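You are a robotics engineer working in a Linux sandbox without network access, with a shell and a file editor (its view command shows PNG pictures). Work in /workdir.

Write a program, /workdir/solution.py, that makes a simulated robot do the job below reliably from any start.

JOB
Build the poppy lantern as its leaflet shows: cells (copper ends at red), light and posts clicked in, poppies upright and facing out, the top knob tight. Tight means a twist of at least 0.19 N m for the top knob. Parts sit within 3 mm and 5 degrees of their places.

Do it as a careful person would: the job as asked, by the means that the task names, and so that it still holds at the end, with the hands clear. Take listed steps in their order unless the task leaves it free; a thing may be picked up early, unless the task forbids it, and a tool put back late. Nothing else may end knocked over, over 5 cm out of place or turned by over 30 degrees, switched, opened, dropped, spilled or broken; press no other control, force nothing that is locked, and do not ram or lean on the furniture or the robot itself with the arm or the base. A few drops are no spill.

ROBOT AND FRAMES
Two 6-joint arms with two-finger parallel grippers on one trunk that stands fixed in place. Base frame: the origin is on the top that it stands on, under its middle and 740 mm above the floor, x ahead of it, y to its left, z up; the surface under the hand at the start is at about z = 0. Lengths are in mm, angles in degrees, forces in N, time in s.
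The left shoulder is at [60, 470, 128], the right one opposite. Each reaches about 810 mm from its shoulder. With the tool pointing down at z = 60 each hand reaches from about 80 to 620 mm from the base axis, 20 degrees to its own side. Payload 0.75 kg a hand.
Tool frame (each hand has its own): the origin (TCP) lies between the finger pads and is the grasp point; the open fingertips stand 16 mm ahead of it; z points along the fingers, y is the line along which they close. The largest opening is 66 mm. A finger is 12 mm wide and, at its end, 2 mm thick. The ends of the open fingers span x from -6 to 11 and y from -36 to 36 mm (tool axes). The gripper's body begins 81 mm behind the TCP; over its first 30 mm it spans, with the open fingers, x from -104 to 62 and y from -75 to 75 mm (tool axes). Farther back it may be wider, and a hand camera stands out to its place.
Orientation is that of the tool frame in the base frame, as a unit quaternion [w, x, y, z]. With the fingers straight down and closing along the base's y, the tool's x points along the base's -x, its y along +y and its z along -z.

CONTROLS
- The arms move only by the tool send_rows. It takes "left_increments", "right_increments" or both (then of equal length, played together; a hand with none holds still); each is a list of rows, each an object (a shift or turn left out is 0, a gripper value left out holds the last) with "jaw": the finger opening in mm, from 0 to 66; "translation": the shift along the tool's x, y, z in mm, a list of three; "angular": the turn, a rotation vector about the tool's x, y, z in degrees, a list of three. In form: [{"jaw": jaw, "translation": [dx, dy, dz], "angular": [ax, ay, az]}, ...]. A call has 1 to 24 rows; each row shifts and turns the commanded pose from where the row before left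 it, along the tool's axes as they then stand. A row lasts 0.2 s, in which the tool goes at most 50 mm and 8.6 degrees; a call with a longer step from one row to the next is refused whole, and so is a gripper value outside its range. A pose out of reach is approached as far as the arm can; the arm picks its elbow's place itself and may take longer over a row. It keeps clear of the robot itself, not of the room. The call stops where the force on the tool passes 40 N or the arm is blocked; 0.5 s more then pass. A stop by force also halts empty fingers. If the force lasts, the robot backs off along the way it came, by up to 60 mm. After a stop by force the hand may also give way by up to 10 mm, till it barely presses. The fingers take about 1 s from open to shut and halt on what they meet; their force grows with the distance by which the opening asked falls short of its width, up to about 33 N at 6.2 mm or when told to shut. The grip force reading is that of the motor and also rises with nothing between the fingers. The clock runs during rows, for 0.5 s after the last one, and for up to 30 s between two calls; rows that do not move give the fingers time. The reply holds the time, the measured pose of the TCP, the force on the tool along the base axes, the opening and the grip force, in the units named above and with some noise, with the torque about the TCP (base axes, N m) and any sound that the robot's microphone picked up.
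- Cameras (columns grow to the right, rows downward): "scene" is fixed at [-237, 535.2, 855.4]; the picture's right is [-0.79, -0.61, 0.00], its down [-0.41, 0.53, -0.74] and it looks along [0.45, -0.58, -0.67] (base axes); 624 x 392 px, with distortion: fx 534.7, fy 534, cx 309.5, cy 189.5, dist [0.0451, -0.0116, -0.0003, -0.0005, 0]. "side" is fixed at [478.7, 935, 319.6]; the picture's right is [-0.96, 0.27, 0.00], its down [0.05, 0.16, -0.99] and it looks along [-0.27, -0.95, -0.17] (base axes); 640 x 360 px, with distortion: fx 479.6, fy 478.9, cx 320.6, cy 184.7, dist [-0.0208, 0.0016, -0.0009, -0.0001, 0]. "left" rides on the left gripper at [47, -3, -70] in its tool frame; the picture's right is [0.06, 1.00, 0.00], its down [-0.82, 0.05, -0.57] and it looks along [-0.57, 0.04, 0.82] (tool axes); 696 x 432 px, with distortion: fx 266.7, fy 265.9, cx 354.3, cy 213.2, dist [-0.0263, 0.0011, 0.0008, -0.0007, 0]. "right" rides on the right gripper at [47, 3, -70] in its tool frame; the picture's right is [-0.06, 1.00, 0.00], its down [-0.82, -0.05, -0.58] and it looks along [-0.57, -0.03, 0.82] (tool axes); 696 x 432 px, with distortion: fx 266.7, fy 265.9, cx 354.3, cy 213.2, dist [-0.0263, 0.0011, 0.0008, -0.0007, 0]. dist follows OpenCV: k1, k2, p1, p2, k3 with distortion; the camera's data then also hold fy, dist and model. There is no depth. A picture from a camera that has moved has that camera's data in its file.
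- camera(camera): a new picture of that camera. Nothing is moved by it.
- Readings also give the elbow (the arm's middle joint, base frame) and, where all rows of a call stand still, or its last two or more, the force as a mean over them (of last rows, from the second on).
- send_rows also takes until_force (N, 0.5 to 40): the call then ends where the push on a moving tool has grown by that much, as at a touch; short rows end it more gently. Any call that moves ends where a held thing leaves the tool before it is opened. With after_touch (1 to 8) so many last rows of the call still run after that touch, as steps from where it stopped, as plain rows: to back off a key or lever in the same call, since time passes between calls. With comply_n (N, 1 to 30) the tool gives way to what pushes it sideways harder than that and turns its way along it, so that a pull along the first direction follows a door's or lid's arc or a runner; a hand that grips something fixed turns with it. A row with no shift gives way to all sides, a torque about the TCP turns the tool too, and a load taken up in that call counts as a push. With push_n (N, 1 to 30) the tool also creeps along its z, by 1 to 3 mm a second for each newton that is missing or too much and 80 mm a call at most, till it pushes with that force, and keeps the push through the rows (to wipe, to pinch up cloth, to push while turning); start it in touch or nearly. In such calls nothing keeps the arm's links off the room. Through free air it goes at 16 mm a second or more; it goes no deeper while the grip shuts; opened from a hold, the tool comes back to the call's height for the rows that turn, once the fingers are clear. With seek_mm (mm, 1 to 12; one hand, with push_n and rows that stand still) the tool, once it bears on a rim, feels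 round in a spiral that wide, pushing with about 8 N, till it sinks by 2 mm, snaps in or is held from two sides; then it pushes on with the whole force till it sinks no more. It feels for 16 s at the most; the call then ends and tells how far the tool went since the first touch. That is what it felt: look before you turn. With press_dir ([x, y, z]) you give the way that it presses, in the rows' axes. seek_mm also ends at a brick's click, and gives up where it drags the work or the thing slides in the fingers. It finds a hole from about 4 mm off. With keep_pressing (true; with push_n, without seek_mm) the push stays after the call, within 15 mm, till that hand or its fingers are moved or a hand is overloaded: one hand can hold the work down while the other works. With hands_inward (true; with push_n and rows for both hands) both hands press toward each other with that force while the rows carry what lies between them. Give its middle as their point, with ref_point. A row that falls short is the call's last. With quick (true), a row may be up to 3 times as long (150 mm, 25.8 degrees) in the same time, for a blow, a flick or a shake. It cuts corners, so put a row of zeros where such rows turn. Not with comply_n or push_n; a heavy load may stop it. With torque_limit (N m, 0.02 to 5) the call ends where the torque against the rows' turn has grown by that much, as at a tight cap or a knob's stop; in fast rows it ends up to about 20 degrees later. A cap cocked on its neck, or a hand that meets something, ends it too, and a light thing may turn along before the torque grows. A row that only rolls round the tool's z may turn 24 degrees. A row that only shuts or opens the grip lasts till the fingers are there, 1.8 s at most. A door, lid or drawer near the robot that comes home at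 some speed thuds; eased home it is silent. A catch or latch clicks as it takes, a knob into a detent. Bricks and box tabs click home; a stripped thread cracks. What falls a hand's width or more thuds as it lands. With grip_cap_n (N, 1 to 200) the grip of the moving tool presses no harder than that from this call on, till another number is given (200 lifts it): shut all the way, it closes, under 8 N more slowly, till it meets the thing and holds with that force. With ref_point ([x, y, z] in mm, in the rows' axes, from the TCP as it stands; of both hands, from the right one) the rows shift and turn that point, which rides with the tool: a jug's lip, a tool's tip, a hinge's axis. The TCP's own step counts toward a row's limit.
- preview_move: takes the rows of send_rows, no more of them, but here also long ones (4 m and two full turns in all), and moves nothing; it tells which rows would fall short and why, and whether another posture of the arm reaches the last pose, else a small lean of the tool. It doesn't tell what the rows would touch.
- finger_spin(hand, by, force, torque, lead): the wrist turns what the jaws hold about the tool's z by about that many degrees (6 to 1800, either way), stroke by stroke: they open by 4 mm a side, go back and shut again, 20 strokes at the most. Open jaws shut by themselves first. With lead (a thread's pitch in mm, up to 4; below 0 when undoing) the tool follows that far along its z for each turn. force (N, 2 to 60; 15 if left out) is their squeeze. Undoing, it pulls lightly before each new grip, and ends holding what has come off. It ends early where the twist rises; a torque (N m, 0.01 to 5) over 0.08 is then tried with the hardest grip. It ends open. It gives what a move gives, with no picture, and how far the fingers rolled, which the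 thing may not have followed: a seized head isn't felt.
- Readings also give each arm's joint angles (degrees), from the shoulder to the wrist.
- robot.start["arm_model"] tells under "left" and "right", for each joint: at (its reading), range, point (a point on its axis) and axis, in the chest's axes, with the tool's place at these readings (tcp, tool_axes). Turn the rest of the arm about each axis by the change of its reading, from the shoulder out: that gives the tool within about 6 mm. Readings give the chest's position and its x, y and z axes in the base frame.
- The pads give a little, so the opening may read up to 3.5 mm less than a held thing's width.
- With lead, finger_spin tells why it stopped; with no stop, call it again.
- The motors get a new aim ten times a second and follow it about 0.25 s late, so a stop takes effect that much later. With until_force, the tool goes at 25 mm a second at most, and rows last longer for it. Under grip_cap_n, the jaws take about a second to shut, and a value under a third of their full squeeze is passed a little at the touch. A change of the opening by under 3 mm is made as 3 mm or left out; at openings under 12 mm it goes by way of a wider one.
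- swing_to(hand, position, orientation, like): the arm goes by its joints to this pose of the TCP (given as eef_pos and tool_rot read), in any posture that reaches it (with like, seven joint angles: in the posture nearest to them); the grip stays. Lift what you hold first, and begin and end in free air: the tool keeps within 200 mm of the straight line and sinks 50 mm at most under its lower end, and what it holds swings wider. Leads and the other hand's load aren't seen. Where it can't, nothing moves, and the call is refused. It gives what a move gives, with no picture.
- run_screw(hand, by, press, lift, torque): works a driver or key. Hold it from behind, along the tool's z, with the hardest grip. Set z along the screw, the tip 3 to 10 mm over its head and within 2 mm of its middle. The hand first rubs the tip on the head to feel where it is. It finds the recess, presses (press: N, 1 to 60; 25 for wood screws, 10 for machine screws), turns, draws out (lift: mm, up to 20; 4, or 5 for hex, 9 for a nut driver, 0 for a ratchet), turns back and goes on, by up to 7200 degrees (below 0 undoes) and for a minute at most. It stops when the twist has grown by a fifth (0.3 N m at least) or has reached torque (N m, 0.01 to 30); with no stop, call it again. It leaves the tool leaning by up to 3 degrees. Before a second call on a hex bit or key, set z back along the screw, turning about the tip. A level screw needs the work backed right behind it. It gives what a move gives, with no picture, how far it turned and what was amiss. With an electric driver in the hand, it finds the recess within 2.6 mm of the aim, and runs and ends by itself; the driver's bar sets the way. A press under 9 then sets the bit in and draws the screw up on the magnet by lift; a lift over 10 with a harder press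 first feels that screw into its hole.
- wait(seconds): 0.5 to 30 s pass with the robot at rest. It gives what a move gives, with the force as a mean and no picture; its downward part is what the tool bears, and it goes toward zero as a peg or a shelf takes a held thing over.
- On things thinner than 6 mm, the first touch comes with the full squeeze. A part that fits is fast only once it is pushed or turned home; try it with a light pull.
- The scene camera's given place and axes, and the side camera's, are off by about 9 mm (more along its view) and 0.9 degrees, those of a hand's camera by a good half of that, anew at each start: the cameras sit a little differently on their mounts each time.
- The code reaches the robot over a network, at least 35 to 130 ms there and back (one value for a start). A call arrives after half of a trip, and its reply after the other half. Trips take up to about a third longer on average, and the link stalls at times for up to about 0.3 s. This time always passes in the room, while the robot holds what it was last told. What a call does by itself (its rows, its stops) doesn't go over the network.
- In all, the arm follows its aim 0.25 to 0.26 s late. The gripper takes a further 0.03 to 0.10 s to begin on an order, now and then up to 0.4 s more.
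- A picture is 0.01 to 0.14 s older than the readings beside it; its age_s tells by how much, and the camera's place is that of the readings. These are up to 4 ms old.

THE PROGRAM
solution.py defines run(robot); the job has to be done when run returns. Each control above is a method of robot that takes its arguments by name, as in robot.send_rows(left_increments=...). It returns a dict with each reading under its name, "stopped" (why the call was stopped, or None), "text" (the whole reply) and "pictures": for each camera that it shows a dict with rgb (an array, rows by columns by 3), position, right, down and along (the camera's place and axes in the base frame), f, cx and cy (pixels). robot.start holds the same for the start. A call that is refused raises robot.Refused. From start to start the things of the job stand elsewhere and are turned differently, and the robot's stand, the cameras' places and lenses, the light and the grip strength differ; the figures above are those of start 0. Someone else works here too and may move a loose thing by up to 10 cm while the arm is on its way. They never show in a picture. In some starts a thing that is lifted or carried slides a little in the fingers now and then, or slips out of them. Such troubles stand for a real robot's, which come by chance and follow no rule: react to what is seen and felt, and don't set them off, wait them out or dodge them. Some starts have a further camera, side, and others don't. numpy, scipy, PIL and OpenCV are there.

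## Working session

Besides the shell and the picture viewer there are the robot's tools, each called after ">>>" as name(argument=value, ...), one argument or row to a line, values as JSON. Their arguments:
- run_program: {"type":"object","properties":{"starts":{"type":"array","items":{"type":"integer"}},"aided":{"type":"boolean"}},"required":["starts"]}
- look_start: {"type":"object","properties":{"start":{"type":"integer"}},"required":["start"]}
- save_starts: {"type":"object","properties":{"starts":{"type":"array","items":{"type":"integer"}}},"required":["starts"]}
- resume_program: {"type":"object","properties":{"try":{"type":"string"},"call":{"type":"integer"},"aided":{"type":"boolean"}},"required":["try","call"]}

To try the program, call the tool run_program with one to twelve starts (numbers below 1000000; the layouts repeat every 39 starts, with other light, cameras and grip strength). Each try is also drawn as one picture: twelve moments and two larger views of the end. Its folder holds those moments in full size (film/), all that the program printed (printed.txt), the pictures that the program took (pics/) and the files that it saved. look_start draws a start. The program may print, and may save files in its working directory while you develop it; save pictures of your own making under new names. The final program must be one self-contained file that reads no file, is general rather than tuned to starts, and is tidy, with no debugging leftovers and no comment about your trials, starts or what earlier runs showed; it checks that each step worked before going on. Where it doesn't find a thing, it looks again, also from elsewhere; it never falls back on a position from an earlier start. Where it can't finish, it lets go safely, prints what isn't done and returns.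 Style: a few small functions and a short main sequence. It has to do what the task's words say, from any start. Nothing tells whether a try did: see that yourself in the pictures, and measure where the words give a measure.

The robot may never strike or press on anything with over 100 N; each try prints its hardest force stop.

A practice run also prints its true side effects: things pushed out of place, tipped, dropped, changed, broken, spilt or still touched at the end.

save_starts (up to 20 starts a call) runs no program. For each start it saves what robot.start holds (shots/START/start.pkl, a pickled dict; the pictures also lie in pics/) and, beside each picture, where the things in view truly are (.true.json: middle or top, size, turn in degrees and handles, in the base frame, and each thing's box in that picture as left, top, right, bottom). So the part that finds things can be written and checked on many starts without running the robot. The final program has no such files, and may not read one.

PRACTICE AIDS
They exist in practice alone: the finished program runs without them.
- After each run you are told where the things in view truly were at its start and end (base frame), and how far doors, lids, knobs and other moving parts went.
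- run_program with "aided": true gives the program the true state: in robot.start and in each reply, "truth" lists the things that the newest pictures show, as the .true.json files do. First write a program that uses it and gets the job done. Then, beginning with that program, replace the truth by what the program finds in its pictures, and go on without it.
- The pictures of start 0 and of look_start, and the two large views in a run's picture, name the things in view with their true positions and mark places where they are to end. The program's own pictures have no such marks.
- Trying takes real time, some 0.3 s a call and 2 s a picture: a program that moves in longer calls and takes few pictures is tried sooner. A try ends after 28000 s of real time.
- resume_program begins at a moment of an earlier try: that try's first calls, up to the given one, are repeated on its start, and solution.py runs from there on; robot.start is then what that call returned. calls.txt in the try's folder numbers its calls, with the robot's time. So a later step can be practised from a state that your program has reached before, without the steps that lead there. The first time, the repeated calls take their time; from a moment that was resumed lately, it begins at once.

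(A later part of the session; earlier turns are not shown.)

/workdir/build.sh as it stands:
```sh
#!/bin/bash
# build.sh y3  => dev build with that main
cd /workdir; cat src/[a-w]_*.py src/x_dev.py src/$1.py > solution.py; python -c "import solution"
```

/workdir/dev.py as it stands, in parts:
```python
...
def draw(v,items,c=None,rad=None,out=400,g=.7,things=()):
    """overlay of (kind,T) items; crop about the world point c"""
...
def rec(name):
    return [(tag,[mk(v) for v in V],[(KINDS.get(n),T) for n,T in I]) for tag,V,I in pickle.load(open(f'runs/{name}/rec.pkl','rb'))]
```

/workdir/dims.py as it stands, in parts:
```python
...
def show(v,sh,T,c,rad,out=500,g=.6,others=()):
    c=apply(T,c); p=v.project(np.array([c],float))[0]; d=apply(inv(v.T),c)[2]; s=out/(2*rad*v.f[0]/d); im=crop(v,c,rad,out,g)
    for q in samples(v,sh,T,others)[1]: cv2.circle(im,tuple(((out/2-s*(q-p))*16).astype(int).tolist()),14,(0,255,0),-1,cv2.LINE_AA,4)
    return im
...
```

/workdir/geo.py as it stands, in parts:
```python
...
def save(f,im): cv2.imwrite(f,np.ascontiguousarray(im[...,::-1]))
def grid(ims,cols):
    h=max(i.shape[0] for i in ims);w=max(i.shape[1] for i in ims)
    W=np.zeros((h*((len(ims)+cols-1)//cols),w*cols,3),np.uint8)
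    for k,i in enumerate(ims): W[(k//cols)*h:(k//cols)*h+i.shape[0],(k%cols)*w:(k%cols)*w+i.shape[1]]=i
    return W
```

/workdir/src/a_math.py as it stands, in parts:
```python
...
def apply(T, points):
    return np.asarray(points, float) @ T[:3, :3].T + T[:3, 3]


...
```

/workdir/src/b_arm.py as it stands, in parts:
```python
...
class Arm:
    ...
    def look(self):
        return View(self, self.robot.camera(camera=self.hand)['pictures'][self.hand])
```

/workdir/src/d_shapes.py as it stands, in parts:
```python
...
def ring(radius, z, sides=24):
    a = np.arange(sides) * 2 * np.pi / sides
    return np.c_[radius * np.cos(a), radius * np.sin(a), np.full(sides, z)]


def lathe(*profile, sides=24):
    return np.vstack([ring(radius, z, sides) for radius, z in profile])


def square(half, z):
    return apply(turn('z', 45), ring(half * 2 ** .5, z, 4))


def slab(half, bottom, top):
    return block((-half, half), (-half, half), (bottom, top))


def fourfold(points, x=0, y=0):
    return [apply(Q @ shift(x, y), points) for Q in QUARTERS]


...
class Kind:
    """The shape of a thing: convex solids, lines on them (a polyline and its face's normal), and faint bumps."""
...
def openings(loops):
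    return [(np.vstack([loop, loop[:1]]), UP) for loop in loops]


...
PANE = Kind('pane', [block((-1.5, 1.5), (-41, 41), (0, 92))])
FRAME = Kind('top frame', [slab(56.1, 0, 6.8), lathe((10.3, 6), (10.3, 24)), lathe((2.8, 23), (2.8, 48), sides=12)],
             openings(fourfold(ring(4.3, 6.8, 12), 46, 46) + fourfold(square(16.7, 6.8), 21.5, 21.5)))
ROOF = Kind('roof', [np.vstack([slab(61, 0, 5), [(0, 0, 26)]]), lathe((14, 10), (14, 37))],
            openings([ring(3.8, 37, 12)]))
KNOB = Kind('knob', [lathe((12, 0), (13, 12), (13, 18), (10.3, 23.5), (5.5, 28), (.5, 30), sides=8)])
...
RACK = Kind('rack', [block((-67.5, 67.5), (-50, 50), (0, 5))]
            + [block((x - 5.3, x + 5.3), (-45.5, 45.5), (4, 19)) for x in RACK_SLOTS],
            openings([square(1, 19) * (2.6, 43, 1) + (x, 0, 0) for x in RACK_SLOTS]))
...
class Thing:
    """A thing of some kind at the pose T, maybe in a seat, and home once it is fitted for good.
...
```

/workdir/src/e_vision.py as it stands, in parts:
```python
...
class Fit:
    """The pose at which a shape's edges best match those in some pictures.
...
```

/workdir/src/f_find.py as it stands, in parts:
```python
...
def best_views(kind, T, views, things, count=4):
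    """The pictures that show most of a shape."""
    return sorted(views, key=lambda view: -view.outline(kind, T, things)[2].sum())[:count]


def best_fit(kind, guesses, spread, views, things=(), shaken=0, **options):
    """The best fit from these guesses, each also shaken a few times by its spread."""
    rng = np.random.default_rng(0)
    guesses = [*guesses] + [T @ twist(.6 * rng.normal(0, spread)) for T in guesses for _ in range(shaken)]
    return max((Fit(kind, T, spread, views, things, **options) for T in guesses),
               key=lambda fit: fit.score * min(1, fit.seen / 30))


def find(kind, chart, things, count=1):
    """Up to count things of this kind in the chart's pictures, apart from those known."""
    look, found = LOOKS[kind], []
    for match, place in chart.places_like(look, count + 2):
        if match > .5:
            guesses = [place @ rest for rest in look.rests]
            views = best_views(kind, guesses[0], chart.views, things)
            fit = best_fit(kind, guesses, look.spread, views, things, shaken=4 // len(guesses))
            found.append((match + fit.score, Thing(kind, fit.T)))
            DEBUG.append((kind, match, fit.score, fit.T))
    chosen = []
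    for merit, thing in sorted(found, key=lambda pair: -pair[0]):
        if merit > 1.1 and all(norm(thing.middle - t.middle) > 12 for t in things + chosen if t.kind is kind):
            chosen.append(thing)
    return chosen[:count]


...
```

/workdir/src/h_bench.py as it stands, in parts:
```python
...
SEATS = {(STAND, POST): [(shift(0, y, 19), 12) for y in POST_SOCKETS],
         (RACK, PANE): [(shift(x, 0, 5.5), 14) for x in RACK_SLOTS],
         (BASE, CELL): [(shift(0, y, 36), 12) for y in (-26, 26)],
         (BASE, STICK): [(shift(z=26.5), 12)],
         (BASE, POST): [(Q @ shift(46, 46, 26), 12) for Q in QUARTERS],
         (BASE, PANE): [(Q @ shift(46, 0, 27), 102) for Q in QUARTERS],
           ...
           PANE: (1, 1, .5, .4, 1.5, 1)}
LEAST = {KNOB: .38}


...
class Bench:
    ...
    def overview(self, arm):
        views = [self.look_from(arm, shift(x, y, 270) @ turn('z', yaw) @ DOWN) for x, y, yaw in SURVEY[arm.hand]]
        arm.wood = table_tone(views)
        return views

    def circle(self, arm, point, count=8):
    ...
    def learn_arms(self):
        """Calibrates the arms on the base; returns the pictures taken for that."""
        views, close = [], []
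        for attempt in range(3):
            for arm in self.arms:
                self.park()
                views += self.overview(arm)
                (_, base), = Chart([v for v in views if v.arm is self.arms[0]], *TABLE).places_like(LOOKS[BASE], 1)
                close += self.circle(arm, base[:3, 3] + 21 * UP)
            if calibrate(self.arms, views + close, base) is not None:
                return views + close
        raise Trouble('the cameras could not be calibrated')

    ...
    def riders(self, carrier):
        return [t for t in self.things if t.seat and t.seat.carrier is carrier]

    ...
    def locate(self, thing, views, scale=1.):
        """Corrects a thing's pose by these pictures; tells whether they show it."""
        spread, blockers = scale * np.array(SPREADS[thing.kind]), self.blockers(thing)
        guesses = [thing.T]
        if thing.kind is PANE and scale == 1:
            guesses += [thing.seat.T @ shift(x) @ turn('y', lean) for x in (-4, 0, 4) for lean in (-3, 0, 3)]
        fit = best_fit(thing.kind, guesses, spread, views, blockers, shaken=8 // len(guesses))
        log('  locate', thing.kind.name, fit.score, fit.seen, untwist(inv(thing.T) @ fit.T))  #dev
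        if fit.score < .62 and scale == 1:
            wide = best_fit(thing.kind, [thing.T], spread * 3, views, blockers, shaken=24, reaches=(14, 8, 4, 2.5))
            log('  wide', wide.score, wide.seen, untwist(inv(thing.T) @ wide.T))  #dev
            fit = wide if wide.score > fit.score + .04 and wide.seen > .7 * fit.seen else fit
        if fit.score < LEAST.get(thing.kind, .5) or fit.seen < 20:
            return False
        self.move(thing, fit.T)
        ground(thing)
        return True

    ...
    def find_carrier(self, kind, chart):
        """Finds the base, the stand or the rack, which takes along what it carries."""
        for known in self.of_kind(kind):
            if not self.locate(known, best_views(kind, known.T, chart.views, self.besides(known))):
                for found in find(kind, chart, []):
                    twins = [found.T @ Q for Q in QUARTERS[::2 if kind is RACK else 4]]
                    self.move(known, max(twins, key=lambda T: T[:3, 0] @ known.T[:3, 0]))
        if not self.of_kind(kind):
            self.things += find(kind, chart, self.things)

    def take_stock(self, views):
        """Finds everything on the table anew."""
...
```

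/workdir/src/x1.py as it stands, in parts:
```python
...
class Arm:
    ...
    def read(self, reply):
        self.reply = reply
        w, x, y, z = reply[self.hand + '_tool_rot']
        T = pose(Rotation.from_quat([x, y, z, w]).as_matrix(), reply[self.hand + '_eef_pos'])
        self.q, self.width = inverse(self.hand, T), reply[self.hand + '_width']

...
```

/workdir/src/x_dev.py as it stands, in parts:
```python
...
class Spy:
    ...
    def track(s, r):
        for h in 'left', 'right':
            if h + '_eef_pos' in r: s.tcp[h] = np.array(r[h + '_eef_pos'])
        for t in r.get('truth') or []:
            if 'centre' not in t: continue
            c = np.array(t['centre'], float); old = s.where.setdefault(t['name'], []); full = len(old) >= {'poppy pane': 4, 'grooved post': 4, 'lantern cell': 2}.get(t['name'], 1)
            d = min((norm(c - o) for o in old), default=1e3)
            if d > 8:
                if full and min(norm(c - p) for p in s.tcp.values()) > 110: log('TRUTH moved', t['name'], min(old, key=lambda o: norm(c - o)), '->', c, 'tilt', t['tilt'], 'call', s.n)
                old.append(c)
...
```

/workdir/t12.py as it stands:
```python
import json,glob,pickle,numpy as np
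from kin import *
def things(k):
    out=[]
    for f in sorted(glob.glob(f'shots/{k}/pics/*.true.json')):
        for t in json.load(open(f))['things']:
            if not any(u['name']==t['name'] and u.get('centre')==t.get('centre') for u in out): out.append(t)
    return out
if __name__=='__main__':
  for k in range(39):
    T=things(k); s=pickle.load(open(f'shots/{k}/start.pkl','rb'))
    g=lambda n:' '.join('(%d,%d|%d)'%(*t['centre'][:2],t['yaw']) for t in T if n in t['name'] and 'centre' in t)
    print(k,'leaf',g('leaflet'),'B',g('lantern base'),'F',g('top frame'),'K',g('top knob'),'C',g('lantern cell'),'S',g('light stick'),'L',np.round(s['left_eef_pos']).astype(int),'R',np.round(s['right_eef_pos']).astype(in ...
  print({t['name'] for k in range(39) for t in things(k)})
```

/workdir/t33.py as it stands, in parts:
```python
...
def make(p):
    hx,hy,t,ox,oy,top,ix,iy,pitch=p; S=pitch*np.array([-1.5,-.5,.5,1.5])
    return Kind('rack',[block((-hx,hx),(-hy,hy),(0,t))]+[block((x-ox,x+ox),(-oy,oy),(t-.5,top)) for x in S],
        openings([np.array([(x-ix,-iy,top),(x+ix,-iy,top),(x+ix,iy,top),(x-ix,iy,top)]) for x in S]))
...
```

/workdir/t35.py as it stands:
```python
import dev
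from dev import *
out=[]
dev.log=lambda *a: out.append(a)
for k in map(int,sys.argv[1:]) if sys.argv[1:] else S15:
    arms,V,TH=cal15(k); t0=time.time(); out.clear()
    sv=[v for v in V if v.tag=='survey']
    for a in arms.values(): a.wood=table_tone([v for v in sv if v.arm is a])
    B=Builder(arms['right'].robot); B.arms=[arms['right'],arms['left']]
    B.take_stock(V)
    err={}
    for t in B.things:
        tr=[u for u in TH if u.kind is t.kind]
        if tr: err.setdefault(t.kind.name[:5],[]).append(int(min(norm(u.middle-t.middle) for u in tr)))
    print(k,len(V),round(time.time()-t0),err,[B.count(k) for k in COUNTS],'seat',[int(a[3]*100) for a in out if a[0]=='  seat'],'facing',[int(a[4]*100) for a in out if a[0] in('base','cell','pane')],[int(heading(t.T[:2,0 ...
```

```bash
cd /workdir && python - <<'E'
def sub(f,a,b,n=1):
    s=open(f).read(); assert a in s,(f,a); open(f,'w').write(s.replace(a,b) if n==0 else s.replace(a,b,1))
f='src/f_find.py'
sub(f,'''def find(kind, chart, things, count=1):
    """Up to count things of this kind in the chart's pictures, apart from those known."""''','''def find(kind, chart, things, count=1, riders=()):
    """Up to count things of this kind in the chart's pictures, apart from those known; riders may stand on them."""''')
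sub(f,"""            views = best_views(kind, guesses[0], chart.views, things)
            fit = best_fit(kind, guesses, look.spread, views, things, shaken=4 // len(guesses))
            found.append((match + fit.score, Thing(kind, fit.T)))
""","""            blockers = things + [Thing(rider, place @ T) for rider, T in riders]
            views = best_views(kind, guesses[0], chart.views, blockers)
            fit = best_fit(kind, guesses, look.spread, views, blockers, shaken=4 // len(guesses))
            found += [(match + fit.score, Thing(kind, fit.T))] * int(fit.score > .46)
""")
sub(f,"""    for merit, thing in sorted(found, key=lambda pair: -pair[0]):
        if merit > 1.1 and all(""","""    for merit, thing in sorted(found, key=lambda pair: -pair[0]):
        if merit > 1.05 and all(""")
h='src/h_bench.py'
sub(h,"""                for found in find(kind, chart, []):
""","""                riders = [(t.kind, t.seat.place) for t in self.riders(known)]
                for found in find(kind, chart, [], riders=riders):
""")
sub(h,"""            self.things += find(kind, chart, self.things)

""","""            riders = [(PANE, place) for place, _ in SEATS.get((kind, PANE), ()) if kind is RACK]
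            self.things += find(kind, chart, self.things, riders=riders)

""")
sub(h,"returns the pictures taken for that.","returns the pictures that show the whole table.")
sub(h,"                return views + close\n","                return views\n")
sub(h,"LEAST = {KNOB: .38}\n","")
sub(h,"LEAST.get(thing.kind, .5)",".5")
sub('src/j_build.py',"LEAST.get(thing.kind, .5)",".5")
E
sed -i 's/B.take_stock(V)/B.take_stock(sv)/; s/\[B.count(k) for k in COUNTS\]/[B.count(k) for k in COUNTS],[int(100*d[2]) for d in DEBUG if d[0] is RACK]/; s/out.clear()/out.clear(); DEBUG.clear()/; s/,err,/,/' t35.py; (OMP_NUM_THREADS=1 python t35.py 1 3 8 11 13 16 & OMP_NUM_THREADS=1 python t35.py 17 20 22 24 26 27; wait) | sed "s/'//g"; ./build.sh y4
```

```text
17 26 15 [2, 1, 4, 4, 1, 1, 1] [64, 31, 30] seat [69, 68, 68, 71, 77, 76, 73, 72] facing [85, 78, 76, 28, 29, 86, 59] [169]
1 26 17 [2, 1, 4, 4, 1, 1, 1] [61, 25, 13] seat [62, 62, 65, 67, 73, 74, 75, 75] facing [96, 44, 29, 25, 27, 82, 45] [-176]
20 26 17 [2, 1, 4, 4, 1, 1, 1] [48, 45, 23] seat [57, 53, 49, 63, 72, 72, 71, 73] facing [96, 61, 25, 26, 56, 94, 40] [-154]
3 26 18 [2, 1, 4, 4, 1, 1, 1] [61, 29, 24] seat [59, 60, 59, 64, 73, 73, 74, 70] facing [91, 59, 64, 74, 28, 84, 59] [164]
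22 26 19 [2, 1, 4, 4, 1, 1, 1] [62, 29, 29] seat [61, 61, 61, 64, 66, 74, 73, 73] facing [95, 26, 69, 35, 27, 94, 58] [-169]
8 26 18 [2, 1, 4, 4, 1, 1, 1] [62, 27] seat [60, 61, 62, 64, 73, 73, 72, 75] facing [92, 69, 27, 25, 22, 94, 58] [-169]
24 26 19 [2, 1, 4, 4, 1, 1, 1] [59, 28] seat [64, 59, 62, 65, 68, 73, 70, 71] facing [95, 28, 47, 46, 28, 80, 74] [-173]
11 26 18 [2, 1, 4, 4, 1, 1, 1] [68, 30] seat [69, 63, 61, 65, 70, 73, 74, 75] facing [92, 21, 26, 28, 28, 94, 91] [-175]
26 26 19 [2, 1, 4, 4, 1, 1, 1] [60, 27, 25] seat [67, 57, 58, 65, 76, 73, 71, 74] facing [93, 81, 29, 66, 29, 85, 89] [159]
13 26 18 [2, 1, 4, 4, 1, 1, 1] [60, 30] seat [65, 62, 64, 66, 73, 74, 70, 70] facing [93, 79, 79, 29, 28, 50, 70] [163]
27 26 17 [2, 1, 4, 4, 1, 1, 1] [65, 18, 36] seat [66, 62, 64, 69, 73, 75, 76, 73] facing [94, 61, 25, 27, 51, 86, 77] [-169]
16 26 17 [2, 1, 4, 4, 1, 1, 1] [57] seat [59, 62, 59, 61, 73, 73, 71, 71] facing [93, 50, 27, 58, 45, 90, 72] [-159]
```

```bash
cd /workdir && sed -i 's|shaken=4 // len(guesses))|shaken=8 // len(guesses))|' src/f_find.py && ./build.sh y4 && cat > pr.sh <<'E'
#!/bin/bash
# pr.sh RUN : one line per pick/place
python - "$@" <<'P'
import sys,re
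for r in sys.argv[1:]:
    out='== '+r
    for l in open(f'/workdir/runs/{r}/printed.txt'):
        n=[float(x) for x in re.findall(r'-?\d+\.?\d*',l)]; w=l.split()
        if not w: continue
        if w[0]=='PICK': out+='\n%d %s %s%d'%(n[-1],w[1][:5],w[-7+1][:1] if 0 else ('L' if ' left ' in l else 'R'),n[0])+('' if 'True' in l else '~')
        elif w[0]=='PLACE': out+=' >%d'%n[0]+('' if 'True' in l else '~')
        elif w[0] in('locate','grip','placed','wide','slid?'): out+=' %s%d'%({'locate':w[1][0],'grip':'g','placed':'P','wide':'W','slid?':'S'}[w[0]],100*n[0])+('(%.0f,%.0f)'%(max(map(abs,n[2:5])),max(map(abs,n[5:8]))) if max(map(abs,n[2:5]))>2.5 or max(map(abs,n[5:8]))>4 else '')
        elif w[0]=='seek': out+=' seek%.0f'%n[5]
        elif w[0]=='open': out+=' @%.0f'%n[5]
        elif w[0]=='facing': out+=' f%d'%(100*n[0])
        elif w[0]=='CALL' and ('snap' in l or 'click' in l): out+=' *'
        elif w[0]=='CALL' and ('sank' in l or w[3]=='None' and w[4].startswith('[')): pass
        elif w[0] in('CALL','TRUTH','Setback:','BLOCKED','Traceback','KNOB','Not','Done') or 'Error' in w[0] or 'Trouble' in w[0]: out+=' <'+l.strip()[:150]+'>'
    print(out)
P
E
```

```text
(no output)
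```

>>> run_program(
  starts=[3,13,4,6],
  aided=true,
)

```text
start 3: the program ran to its end; ended at 1243 s after 584 calls; force stops 0; side effects: none; picture: runs/019_start3/film.png
truly, at the start (base frame, mm): lantern base middle [190.0, -141.0, 21.0], turned 101.0 degrees; poppy pane middle [216.0, 54.0, 52.0], turned -105.0 degrees; poppy pane middle [251.0, 44.0, 52.0], turned -105.0 degrees; poppy pane middle [290.0, 33.0, 52.0], turned -105.0 degrees; poppy pane middle [325.0, 23.0, 52.0], turned -105.0 degrees; top frame middle [391.0, -300.0, 24.0], turned -86.0 degrees; lantern roof middle [346.0, -133.0, 19.0], turned -86.0 degrees; lantern cell middle [58.0, -264.0, 7.0], turned -33.0 degrees; lantern cell middle [243.0, -282.0, 17.0], turned -93.0 degrees; light stick middle [433.0, -436.0, 10.0], turned 36.0 degrees; grooved post middle [292.0, -261.0, 65.0], turned -93.0 degrees; grooved post middle [290.0, -300.0, 65.0], turned -93.0 degrees; grooved post middle [287.0, -339.0, 65.0], turned -93.0 degrees; grooved post middle [285.0, -378.0, 65.0], turned -93.0 degrees; top knob middle [430.0, -33.0, 15.0], turned -107.0 degrees; spacer sleeve middle [360.0, 406.0, 26.0], turned 90.0 degrees
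truly, at the end (base frame, mm): lantern base middle [191.0, -141.0, 21.0], turned 101.0 degrees; poppy pane middle [145.0, -150.0, 74.0], turned -78.0 degrees; poppy pane middle [181.0, -95.0, 74.0], turned -169.0 degrees; poppy pane middle [200.0, -185.0, 74.0], turned 11.0 degrees; poppy pane middle [235.0, -132.0, 74.0], turned 101.0 degrees; top frame middle [190.0, -141.0, 146.0], turned -79.0 degrees; lantern roof middle [190.0, -140.0, 145.0], turned -79.0 degrees; lantern cell middle [165.0, -146.0, 37.0], turned 101.0 degrees; lantern cell middle [216.0, -136.0, 37.0], turned 101.0 degrees; light stick middle [191.0, -141.0, 52.0], turned -168.0 degrees; grooved post middle [245.0, -177.0, 73.0], turned -78.0 degrees; grooved post middle [227.0, -87.0, 73.0], turned -78.0 degrees; grooved post middle [155.0, -195.0, 73.0], turned 12.0 degrees; grooved post middle [136.0, -105.0, 73.0], turned -79.0 degrees; top knob middle [190.0, -141.0, 181.0], turned 122.0 degrees; motor driver middle [276.0, 365.0, 22.0], turned -90.0 degrees

start 13: the program ran to its end; ended at 1090 s after 564 calls; force stops 0; side effects: lt panel1 is still touched; picture: runs/019_start13/film.png
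truly, at the start (base frame, mm): lantern base middle [156.0, -38.0, 21.0], turned 52.0 degrees; poppy pane middle [215.0, 172.0, 52.0], turned -107.0 degrees; poppy pane middle [250.0, 161.0, 52.0], turned -107.0 degrees; poppy pane middle [289.0, 149.0, 52.0], turned -107.0 degrees; poppy pane middle [323.0, 139.0, 52.0], turned -107.0 degrees; top frame middle [431.0, -280.0, 24.0], turned -103.0 degrees; lantern roof middle [442.0, -72.0, 19.0], turned -101.0 degrees; lantern cell middle [193.0, -231.0, 10.0], turned 166.0 degrees; lantern cell middle [274.0, -222.0, 17.0], turned -91.0 degrees; light stick middle [311.0, -147.0, 10.0], turned -168.0 degrees; grooved post middle [322.0, -199.0, 65.0], turned -91.0 degrees; grooved post middle [322.0, -238.0, 65.0], turned -91.0 degrees; grooved post middle [321.0, -277.0, 65.0], turned -91.0 degrees; grooved post middle [321.0, -316.0, 65.0], turned -91.0 degrees; top knob middle [331.0, 43.0, 15.0], turned -52.0 degrees; panel rack middle [269.0, 155.0, 10.0], turned -107.0 degrees
truly, at the end (base frame, mm): lantern base middle [156.0, -26.0, 21.0], turned 53.0 degrees; poppy pane middle [223.0, 171.0, 94.0], turned 70.0 degrees; poppy pane middle [120.0, 1.0, 74.0], turned -127.0 degrees; poppy pane middle [290.0, 151.0, 52.0], turned -107.0 degrees; poppy pane middle [324.0, 140.0, 52.0], turned -107.0 degrees; top frame middle [431.0, -280.0, 24.0], turned -103.0 degrees; lantern roof middle [442.0, -72.0, 19.0], turned -101.0 degrees; lantern cell middle [177.0, -41.0, 37.0], turned 53.0 degrees; lantern cell middle [136.0, -10.0, 37.0], turned 53.0 degrees; light stick middle [156.0, -26.0, 52.0], turned -38.0 degrees; grooved post middle [92.0, -35.0, 73.0], turned -127.0 degrees; grooved post middle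 [147.0, 39.0, 73.0], turned -127.0 degrees; grooved post middle [166.0, -90.0, 73.0], turned -127.0 degrees; grooved post middle [221.0, -16.0, 73.0], turned -37.0 degrees; top knob middle [331.0, 43.0, 15.0], turned -52.0 degrees; panel rack middle [269.0, 157.0, 10.0], turned -107.0 degrees

start 4: the program ran to its end; ended at 1711 s after 930 calls; force stops 0; side effects: none; picture: runs/019_start4/film.png
truly, at the start (base frame, mm): lantern base middle [265.0, -119.0, 21.0], turned -78.0 degrees; poppy pane middle [163.0, 39.0, 52.0], turned -93.0 degrees; poppy pane middle [199.0, 37.0, 52.0], turned -93.0 degrees; poppy pane middle [240.0, 34.0, 52.0], turned -93.0 degrees; poppy pane middle [276.0, 32.0, 52.0], turned -93.0 degrees; top frame middle [443.0, -377.0, 24.0], turned 96.0 degrees; lantern roof middle [444.0, -135.0, 19.0], turned -83.0 degrees; lantern cell middle [126.0, -249.0, 7.0], turned -162.0 degrees; lantern cell middle [266.0, -235.0, 13.0], turned 65.0 degrees; light stick middle [415.0, -263.0, 10.0], turned 25.0 degrees; grooved post middle [328.0, -244.0, 65.0], turned -93.0 degrees; grooved post middle [326.0, -283.0, 65.0], turned -93.0 degrees; grooved post middle [324.0, -322.0, 65.0], turned -93.0 degrees; grooved post middle [322.0, -361.0, 65.0], turned -93.0 degrees; top knob middle [441.0, 27.0, 15.0], turned -46.0 degrees; spacer sleeve middle [410.0, 406.0, 26.0], turned 90.0 degrees
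truly, at the end (base frame, mm): lantern base middle [267.0, -119.0, 21.0], turned -77.0 degrees; poppy pane middle [221.0, -129.0, 74.0], turned -77.0 degrees; poppy pane middle [256.0, -74.0, 74.0], turned -167.0 degrees; poppy pane middle [277.0, -163.0, 74.0], turned 13.0 degrees; poppy pane middle [311.0, -108.0, 74.0], turned 103.0 degrees; top frame middle [266.0, -118.0, 146.0], turned 103.0 degrees; lantern roof middle [266.0, -118.0, 145.0], turned -77.0 degrees; lantern cell middle [241.0, -125.0, 38.0], turned -78.0 degrees; lantern cell middle [292.0, -113.0, 37.0], turned -77.0 degrees; light stick middle [267.0, -119.0, 52.0], turned -166.0 degrees; grooved post middle [301.0, -64.0, 73.0], turned -77.0 degrees; grooved post middle [232.0, -174.0, 73.0], turned -77.0 degrees; grooved post middle [322.0, -153.0, 73.0], turned -167.0 degrees; grooved post middle [211.0, -85.0, 73.0], turned -77.0 degrees; top knob middle [305.0, 57.0, 13.0], turned 121.0 degrees; motor driver middle [326.0, 365.0, 22.0], turned -90.0 degrees

start 6: the program ran to its end; ended at 1311 s after 737 calls; force stops 0; side effects: lt roof is still touched; picture: runs/019_start6/film.png
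truly, at the start (base frame, mm): lantern base middle [165.0, -10.0, 21.0], turned 180.0 degrees; poppy pane middle [139.0, 127.0, 52.0], turned -90.0 degrees; poppy pane middle [175.0, 126.0, 52.0], turned -90.0 degrees; poppy pane middle [216.0, 126.0, 52.0], turned -90.0 degrees; poppy pane middle [252.0, 126.0, 52.0], turned -90.0 degrees; top frame middle [393.0, -248.0, 24.0], turned -93.0 degrees; lantern roof middle [354.0, -41.0, 19.0], turned -69.0 degrees; lantern cell middle [201.0, -186.0, 17.0], turned -99.0 degrees; lantern cell middle [244.0, -193.0, 17.0], turned -99.0 degrees; light stick middle [167.0, -136.0, 13.0], turned -142.0 degrees; grooved post middle [295.0, -177.0, 65.0], turned -99.0 degrees; grooved post middle [289.0, -216.0, 65.0], turned -99.0 degrees; grooved post middle [283.0, -254.0, 65.0], turned -99.0 degrees; grooved post middle [276.0, -293.0, 65.0], turned -99.0 degrees; top knob middle [303.0, 108.0, 15.0], turned 134.0 degrees; panel rack middle [196.0, 126.0, 10.0], turned -90.0 degrees
truly, at the end (base frame, mm): lantern base middle [165.0, -10.0, 21.0], turned 180.0 degrees; poppy pane middle [119.0, -11.0, 74.0], turned -90.0 degrees; poppy pane middle [165.0, 35.0, 74.0], turned 180.0 degrees; poppy pane middle [211.0, -10.0, 74.0], turned 90.0 degrees; poppy pane middle [164.0, -56.0, 74.0], turned 0.0 degrees; top frame middle [165.0, -11.0, 146.0], turned -90.0 degrees; lantern roof middle [168.0, -13.0, 206.0], turned -91.0 degrees; lantern cell middle [164.0, -36.0, 38.0], turned -180.0 degrees; lantern cell middle [165.0, 16.0, 37.0], turned 180.0 degrees; light stick middle [165.0, -10.0, 52.0], turned 1.0 degrees; grooved post middle [210.0, -56.0, 73.0], turned -89.0 degrees; grooved post middle [211.0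, 36.0, 73.0], turned -91.0 degrees; grooved post middle [118.0, -56.0, 73.0], turned -90.0 degrees; grooved post middle [119.0, 36.0, 73.0], turned -90.0 degrees; top knob middle [303.0, 108.0, 15.0], turned 134.0 degrees; panel rack middle [195.0, 128.0, 10.0], turned -92.0 degrees
```

```bash
cd /workdir; ./pr.sh 019_start3 019_start13 019_start4 019_start6 | cut -c1-700; grep -A4 "KNOB on" runs/019_start3/printed.txt | cut -c1-900
```

```text
== 019_start3 <TRUTH moved motor driver [276. 365. 22.] -> [276. 245. 22.] tilt 0 call 41>
66 cell R0 c76 f75 c74 g74 >2 b71 f68 g70 * @-0 P71
98 cell R22 c68 f68 c68 g64 >0 b71 f82 g64 * @-3 P63
132 light R32 l67 l65 g44(1,45) S66(3,1) >59 b74 g68(0,9) * seek-1 @-1 P69
164 post R0 s71 p66 p66 g70 >1 b76 g73 * seek-2 @-3 P73
196 post R0 s70 p67 p68 g66 >0 b71 g72 * seek-1 @-1 P73
227 post R0 s74 p67 p68 <TRUTH moved parts stand [244. -317. 10.] -> [236. -319. 10.] tilt 0 call 237> g69 >0 b71 g72 * seek-3 @-3 P74
256 post R0 s76 p68 p69 g70 >0 b70 g73 * seek0 @0 P73
289 pane R3 r61(3,1) W61(3,1) p73 p69 g70 >0 b71 f27 g71(6,0) @-1 P71
333 pane R2 r63 p62 W64 p61 g72 >0 b69 f44 g75 @-0 P71
379 pane R3 r69 p66 p67 g66(3,1) >1 b61 W62 f28 g68(3,1) @-3 P73
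426 pane R15 r72(3,0) p67(4,1) p60 g52 S53(4,1) >15 b64 f28 g56 S57(3,1) @1 P77
468 top R0 t65 t61 g64 >0 b73 g63 @-2 P68
503 roof R0 r71 r68 g64 >1 b73 g56 S56 @-2 P63
541 knob R0 k66(1,11) k64 g52(3,1) S42(7,9) >0 b74 g55 S54 <KNOB on at call 565> <CALL 568 finger_spin None 521.0 8> <CALL 571 finger_spin None 730.0 5> @1 P55
== 019_start13
69 cell R8 c72 f60 c70 g72 >0 b72 f68 g69 * @-1 P71
101 cell R21 c72 f68 c70 g70 >1 b73 f86 g72 * @-1 P64
131 light R46 l71 l69 g69 >44 b72 g69 * seek-1 @-1 P68
163 post R0 s73 p69 p68 g67 >0 b72 g65 * seek-1 @-1 P68
195 post R0 s76 p69 p69 g71 >0 b68 g70 * @-3 P65
223 post R0 s77 p69 p70 g72 >0 b74 g69 * @-3 P68
256 post R0 s78 p66 p69 g72 >0 b70 g72 * @-3 P72
285 pane L2 r63(3,0) p71 p67 g71(4,1) >1 b75 f28 g68 @-4 P76
332 pane L2 r67 p74 p72 g72(3,1) >2 b65 f21 g50 S53(5,1) <BLOCKED> b66 f20 g48 S54(3,4) <BLOCKED> b64(3,1) f24 g56 S60(5,4) <BLOCKED> <TRUTH moved lantern base [156. -38. 21.] -> [156. -26. 21.] tilt 0 call 417> <TRUTH moved poppy pane [120. -10. 74.] -> [119. 1. 74.] tilt 1 call 417> <TRUTH moved lantern cell [176. -54. 37.] -> [177. -41. 37.] tilt 9 call 417> <TRUTH moved lantern cell [135. -22. 37.] -> [136. -10. 37.] tilt 13 call 417> <TRUTH moved light stick [156. -38. 52.] -> [156. -26. 52.] tilt 0 call 417> <TRUTH moved grooved post [91. -46. 73.] -> [92. -35. 73.] tilt 0 call 417> <TRUTH moved grooved post [148. 27. 73.] -> [147. 39. 73.] tilt 0 call 417> <TRUTH moved grooved post [1
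== 019_start4 <TRUTH moved motor driver [326. 365. 22.] -> [326. 245. 22.] tilt 0 call 41>
66 cell R0 c71 f75 c70 g41 S43(8,1) >0 b65 f78 g53 S54 * @1 P64
97 cell R18 c75 f71 c69 g69 >12 b67 f53 g74 * @-3 P69
131 light R16 l75 l74 g72 >75 b63 g68 * @-5 P71
164 post R0 s71 p69 p70 g71 >0 b68 g74 * @-1 P72
202 post R0 s72 p69 p68 g70 >1 b69 g71 * seek-1 @-1 P72
235 post R0 s76 p68 p71 g68 >0 b67 g73 * seek-0 @-0 P73
268 post R0 s76 p70 p71 g72 >0 b69 g72 * seek-0 @-1 P73
303 pane R3 r71 p70(4,0) p62 g73(4,0) >0 b68 f28 g75 @-1 P75
342 pane R2 r57(3,1) W60(6,1) p75(3,1) p64 <TRUTH moved panel rack [220. 36. 10.] -> [214. 30. 10.] tilt 0 call 355> g73(3,0) >0 b69 f54 g73 @2 P73
384 pane R3 r68(3,0) p72(3,1) p68 g70 >1 b67 f28 g67 @2 P77
431 pane R2 r74 p72(4,1) p71 g65(3,2) >2 b67 f25 g55 S66 <BLOCKED> b64 f43 g64 @-2 P78
486 top R0 t68 t65 g66 >0 b60 W60 g60 S60 @-2 P64
519 roof R0 r72 r68 g65 >0 b56 W62 g55 S54 <BLOCKED> b67 g56 S56 <BLOCKED> b73 g56 S56 <BLOCKED> b67 g57 S57 <BLOCKED> b64 g52 S50 <BLOCKED> <Setback: the roof does not go in.> b32 W36(14,1) s36 W36 r63(3,1) >0 b62 W62 g35 S56(4,7) <BLOCKED> b74 g56 S56 <BLOCKED> b77 g60 S59 <BLOCKED> b65 g56 S56 <BLOCKED> b60 W63 g55 S55 <BLOCKED> <Setback: the roof does not go in.> b42 W43 s32 W32 r64 >9 b60 W61 g53 S52 <BLOCKED> b57 W60 g54 S54 <BLOCKED> b64 g52 S45 <BLOCKED> b63 g54 S54 @-1 P62
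848 knob L14~ k59(2,7) W59(2,8) k47 <Setback: the knob is not where it was.> b67 s76 r73
874 knob R14~ k66 k62 g61 >14~ @-1 P68
893 knob R0 k70 k67 g56 S56 >1 b61 W65(18,1) g54 S53 <KNOB on at call 914> <CALL 917 finger_spin the grip shut on nothing thud 170.0 2> <TRUTH moved top knob [438. 26. 39.] -> [305. 57. 13.] tilt 90 call 918> @6 P26
== 019_start6
67 cell R11 c74 f52 c71 g72 >0 b72 f78 g70 * @-2 P69
99 cell R22 c73 f52 c71 g69 >0 b73 f56 g69 * @-3 P70
129 light R28 l69 l67 g69 >60 b68 g61 seek10 * seek-1 @-2 P67
165 post R0 s70(3,1) p72 p71 g68 >1 b72 g71 * seek-3 @-4 P74
194 post R0 s76 p67 p68 g69 >0 b72 g71 * @-4 P73
224 post R0 s77 p68 p68 g68 >0 b72 g68 * @-4 P71
258 post R0 s77 p73 p71 <TRUTH moved parts stand [241. -228. 10.] -> [233. -232. 10.] tilt 0 call 269> g70 >1 b70 g70 * @-0 P74
290 pane L3 r72 p77 p73 g73 >0 b74 f27 g75 @0 P75
341 pane L2 r70 p78 p72 g74 >0 b71 f28 g74 @-3 P72
383 pane L3 r64 p72(4,1) p70 g74 >0 b67 f49 g76 <BLOCKED> b69 f49 g75 <BLOCKED> b71 f55 g77(3,1) <BLOCKED> b69 f53 g76 @0 P76
465 pane R30 r74 p69(4,1) p64 g54 S54(4,2) >30 b73 f28 g60 @-0 P77
508 top R0 t70 t66 g67 >0 b71 g64 @-1 P68
534 roof R0 r74 r71 g65 >1 b75 g49 S49 b73 g45 S46 b77 g55 S55 <BLOCKED> b74 g32(3,2) S53(3,8) <BLOCKED> b71 g45 S45 <Setback: the roof does not go in.> <TRUTH moved motor driver [276. 385. 22.] -> [276. 345. 22.] tilt 0 call 595> b42 W43 s27 W27 r79(3,0) >8 b75 g50(4,3) S50(4,2) <BLOCKED> b65 g50 S50 <BLOCKED> b74 g50 S50 <BLOCKED> b71 g50 S51 <BLOCKED> b76 g50 S51 <BLOCKED> <Setback: the roof does not go in.> b48 W49 s41(4,1) W42(9,2) r76 >9 b76 g50 S49 b74 g49 S49 b61 W61 g55 S55 <BLOCKED> b74 g48(3,5) S51(3,5) b75 g35 S47(4,4) <Setback: the roof does not go in.> <Traceback (most recent call last):> <<run_path>.Trouble: a roof could not be fitted>
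KNOB on at call 565
 CALL 568 finger_spin None 521.0 8
 spin [-4.25 1.05 -156.85] [-0.13 0.34 0.88] F [2.2 2.8 2.9] w 38.9 0.1 [-0.2, 0.12, 0.01]
TEXT time_s: 1142.0 fingers rolled: 521.0 strokes: 8
 CALL 571 finger_spin None 730.0 5
```

```bash
cd /workdir && cat > show.py <<'E'
# show.py RUN tag kind first count [radius] [size] [cols] [z]: overlay crops
from dev import *
run,tag,name,first,count=sys.argv[1:6]; a=[float(x) for x in sys.argv[6:]]+[None]*4; rad,size,cols=a[0] or 80,int(a[1] or 400),int(a[2] or 4)
P=[r for r in rec(run) if r[0] in tag.split(',') and r[2] and r[2][0][0] and r[2][0][0].name.startswith(name)]; print(len(P),[p[0] for p in P][int(first):][:int(count)])
ims=[]
for tag,V,I in P[int(first):][:int(count)]:
    I=[i for i in I if i[0]]; c=apply(I[0][1],I[0][0].middle if a[3] is None else (0,0,a[3]))
    ims+=[draw(v,I,c,rad,size,.6) for v in V]
save('v/a.png',grid(ims,cols))
E
sed -i "s/if 'centre' not in t: continue/if 'centre' not in t or t['name'].split()[-1] not in 'base pane frame roof cell stick post knob rack stand'.split(): continue/" src/x_dev.py
OMP_NUM_THREADS=1 python show.py 019_start4 grip,blocked roof 1 3 85 470 3
```

```text
28 ['grip', 'blocked', 'grip']
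```

View /workdir/v/a.png

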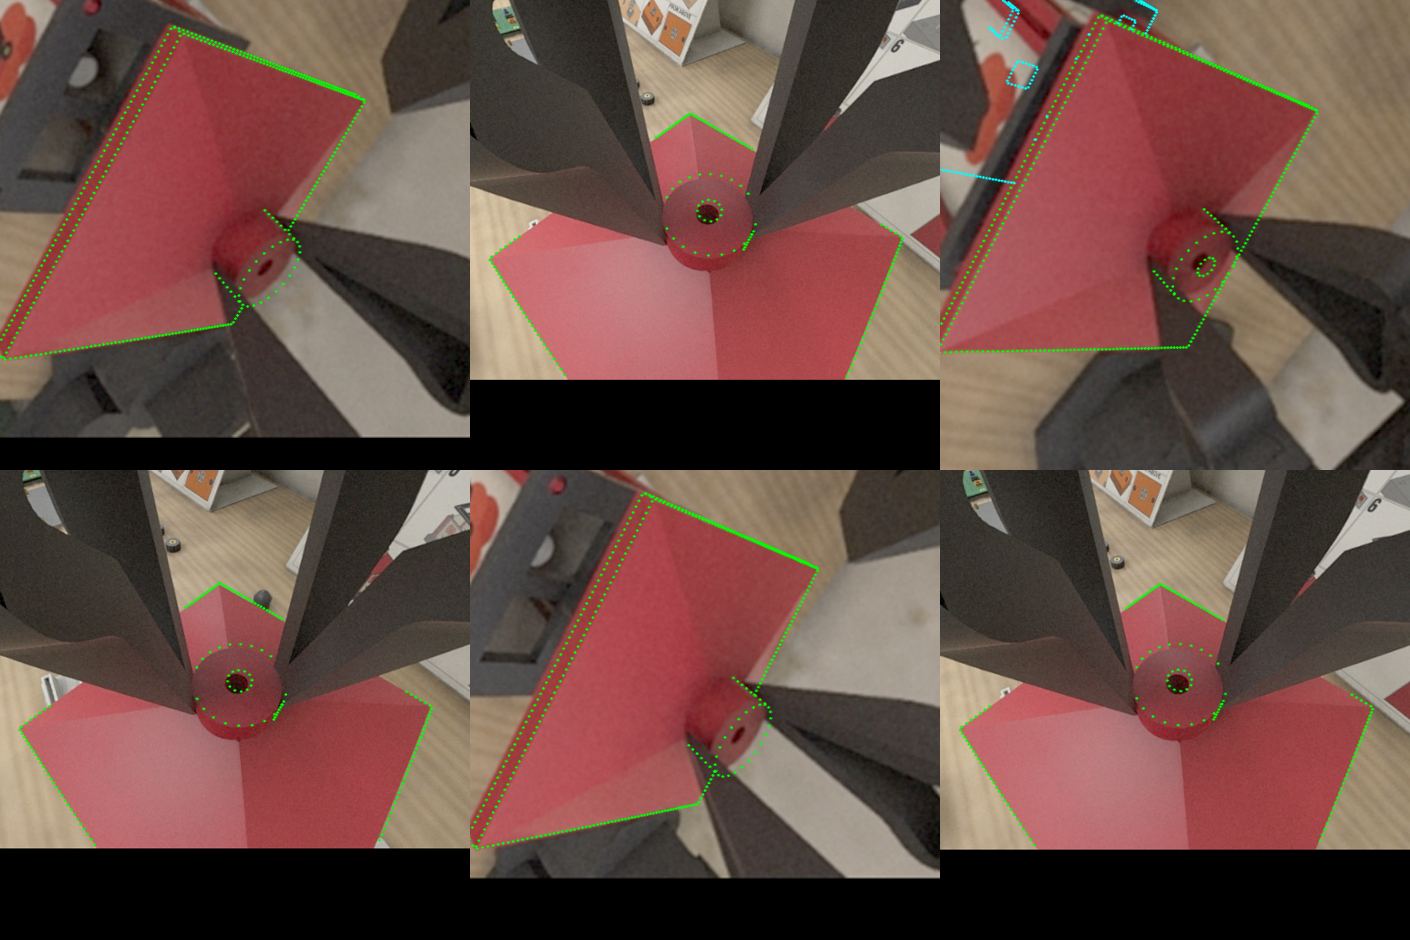

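```bash
cd /workdir && cat > zs.sh <<'E'
#!/bin/bash
# zs.sh RUN kind : descents as z/height/Fz
awk -v k="$2" '/^PICK/{on=($2==k)} on' /workdir/runs/$1/printed.txt | python -c "
import sys,re
out=''
for l in sys.stdin:
    n=[float(x) for x in re.findall(r'-?\d+\.?\d*',l)]; w=l.split()
    if not w: continue
    if w[0] in('PLACE','BLOCKED'): out+=('\n' if w[0]=='PLACE' else ' B\n')
    elif w[0]=='z': out+=' %d/%.0f/%.0f'%(n[0],n[6],n[9])+('(%.1f,%.1f)'%(n[4],n[5]) if n[9]>9 else '')
    elif w[0]=='seek': out+=' SEEK/%.0f/%.0f'%(n[5],n[8])
    elif 'snap' in l or 'click' in l: out+=' *'
print(out)"
E
chmod +x zs.sh; ./zs.sh 019_start4 roof | head -8; ./zs.sh 019_start6 roof | head -5; ./zs.sh 019_start3 knob; ./zs.sh 019_start13 pane | cut -c1-200; ./zs.sh 019_start6 pane | cut -c1-200
cat > t37.py <<'E'
from dev import *
def gather(kind,runs,tags,most=3):
    D=[]
    for run in runs:
        P=[r for r in rec(run) if r[0] in tags and r[2][0][0] is kind]
        D+=[[V,[Thing(k,T) for k,T in I[1:] if k],I[0][1]] for tag,V,I in P[:most]]
    return D
def tune(make,p,data,steps=(1,.6,.6,.3,.3),slack=.3):
    def score(p,refit=False):
        K=make(p); s=0
        for d in data:
            f=Fit(K,d[2],(1,1,1,1,1,2),d[0],d[1],(3,2.),slack); s+=f.score
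            if refit: d[2]=f.T
        return s/len(data)
    p=np.array(p,float); best=score(p,True); print(p,best)
    for st in steps:
        for i in range(len(p)):
            for d in (st,-st):
                q=p.copy(); q[i]+=d
                try: s=score(q)
                except Exception: continue
                if s>best: p,best=q,s; break
        best=score(p,True)
    print(p,best,flush=True); return make(p)
runs=['019_start3','019_start4','019_start6','018_start3']
if __name__=='__main__':
  if sys.argv[1]=='roof':
    D=gather(ROOF,runs,('pick','grip'))
    K=tune(lambda p:Kind('roof',[np.vstack([slab(p[0],0,p[1]),[(0,0,p[2])]]),lathe((p[3],10),(p[3],p[4]))],openings([ring(p[5],p[4],12)])),[61,5,26,14,35,3],D)
  if sys.argv[1]=='frame':
    D=gather(FRAME,runs,('pick','grip'))
    K=tune(lambda p:Kind('f',[slab(p[0],0,p[1]),lathe((p[2],6),(p[2],p[3])),lathe((p[4],23),(p[4],p[5]),sides=12)],openings(fourfold(ring(p[6],p[1],12),46,46)+fourfold(square(p[7],p[1]),p[8],p[8]))),[56.1,6.8,10.3,24,2.8,48,4.3,16.7,21.5],D)
  if sys.argv[1]=='knob':
    D=gather(KNOB,runs[:2],('pick','grip'),6)
    K=tune(lambda p:Kind('k',[lathe((p[0],0),(p[2],p[1]),(p[2],p[3]),(p[4],p[5]),(p[6],p[7]),(.5,p[8]),sides=8)]),[12,12,13,18,10.3,23.5,5.5,28,30],D)
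  save(f'v/{sys.argv[1]}.png',grid([draw(v,[(K,d[2])],apply(d[2],K.middle),K.half[0]*1.3+8,330,.55,d[1]) for d in D[:5] for v in d[0]][:8],4))
E
(OMP_NUM_THREADS=1 python t37.py roof & (OMP_NUM_THREADS=1 python t37.py knob; OMP_NUM_THREADS=1 python t37.py frame); wait)
```

```text
 40/41/4 37/39/5 34/36/5 31/31/4 28/29/5 25/26/4 15/24/19(0.2,0.7) B
 40/41/5 37/36/5 34/33/4 31/31/4 28/29/4 25/25/3 15/24/18(0.9,2.0) B
 40/41/4 37/38/4 34/34/4 31/32/5 28/28/5 25/26/4 15/24/20(-0.6,0.6) B
 40/38/2 37/38/4 34/35/5 31/31/5 28/27/4 25/25/7 15/25/18(-0.2,1.7) B
 40/41/4 37/37/5 34/34/5 31/31/5 28/29/4 25/25/5 15/24/15(-0.2,1.6) 5/22/28(0.9,3.1) B

 40/40/4 37/36/3 34/35/4 31/31/4 28/27/4 25/24/3 15/24/18(0.4,2.5) B

 40/40/5 37/36/6 34/32/4 31/30/4 28/26/5 25/25/12(-0.8,0.6) 15/24/18(-0.2,1.9) B
 40/41/5 37/37/4 34/34/5 31/31/5 28/29/4 25/25/4 15/24/17(-0.1,1.2) B

 40/40/5 37/38/4 34/35/5 31/32/4 28/28/4 25/25/5 15/25/18(-0.3,1.7) B

 4/5/6 1/3/10(-0.1,0.1) -1/2/15(-0.5,0.2)

 101/101/5 98/97/6 95/95/6 92/89/6 89/87/6 86/82/6 76/72/4 66/58/5 56/50/4 46/42/4 36/32/4 26/23/5 16/16/5 6/7/6 3/5/5 0/1/5 -2/-1/5 -5/-2/12(0.5,-1.9)
 101/101/6 98/95/7 B
 101/103/5 98/98/5 95/94/6 92/91/7 89/89/5 86/86/6 76/76/5 66/71/10(2.5,-1.9) 56/61/13(2.2,-3.3) 46/54/16(2.2,-4.0) B
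 101/101/6 98/97/5 95/94/6 92/92/4 89/89/6 86/87/5 76/78/10(1.4,-1.6) 66/71/14(1.1,-2.0) 56/66/14(2.2,-3.0) 46/59/16(2.5,-4.3) 36/47/14(3.4,-4.1) 26/33/10(4.8,-3.1) 16/23/10(4.7,-4.0) 6/12/7 3/9/9 0/6
 101/104/14(1.0,-0.6) B
 101/104/13(1.7,-1.4) 98/103/16(3.1,-1.9) B

 101/105/11(-0.2,-0.2) 98/104/13(1.7,-1.2) 95/102/14(4.2,-1.6) B
 101/101/6 98/101/8 95/100/11(1.2,-1.0) 92/100/12(1.6,-1.7) 89/99/14(3.5,-1.9) B

 13/13/5 10/13/8 7/13/10(0.9,-1.4) 4/12/15(1.9,-2.2) B


 101/102/6 98/98/6 95/95/2 92/91/6 89/87/6 86/84/5 76/72/5 66/61/5 56/50/4 46/40/5 36/32/3 26/23/4 16/16/5 6/8/6 3/5/5 0/2/6 -2/1/12(0.2,-0.7)
 101/102/5 98/98/4 95/94/5 92/92/6 89/88/5 86/84/5 76/73/5 66/65/5 56/55/5 46/47/5 36/36/5 26/27/4 16/17/6 6/7/5 3/4/6 0/1/4 -2/0/11(-0.6,-0.6) -5/0/17(-0.6,-0.6)
 101/101/6 B
 101/101/6 B
 101/100/6 98/97/7 B
 101/100/6 98/97/7 95/91/7 92/87/7 89/83/7 86/78/7 76/65/6 66/53/4 56/43/5 46/33/4 36/25/3 26/16/3 16/7/2 6/1/7 3/1/9 0/1/12(0.1,-1.4) -2/1/13(0.1,-1.4)
 101/100/4 98/98/5 95/96/4 92/92/6 89/90/4 86/87/5 76/77/6 66/68/5 56/57/5 46/47/5 36/38/4 26/27/6 16/17/5 6/8/5 3/4/5 0/1/6 -2/1/11(0.6,0.6) -5/1/15(0.6,1.8)
[12.  12.  13.  18.  10.3 23.5  5.5 28.  30. ] 0.5968377416646049
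[12.  14.8 13.  19.  10.3 22.5  4.9 28.  30.3] 0.646263979477693
[61.  5. 26. 14. 35.  3.] 0.6491119255775638
[61.   6.6 27.3 14.  35.6  3.7] 0.7237501784225189
[56.1  6.8 10.3 24.   2.8 48.   4.3 16.7 21.5] 0.64235257745824
[56.4  8.1 10.  24.3  2.8 47.5  4.3 16.7 21.5] 0.6646037377510913
```

```bash
cd /workdir && OMP_NUM_THREADS=1 python show.py 019_start13 grip,blocked pane 2 5 85 400 3
```

```text
26 ['grip', 'grip', 'blocked', 'grip', 'blocked']
```

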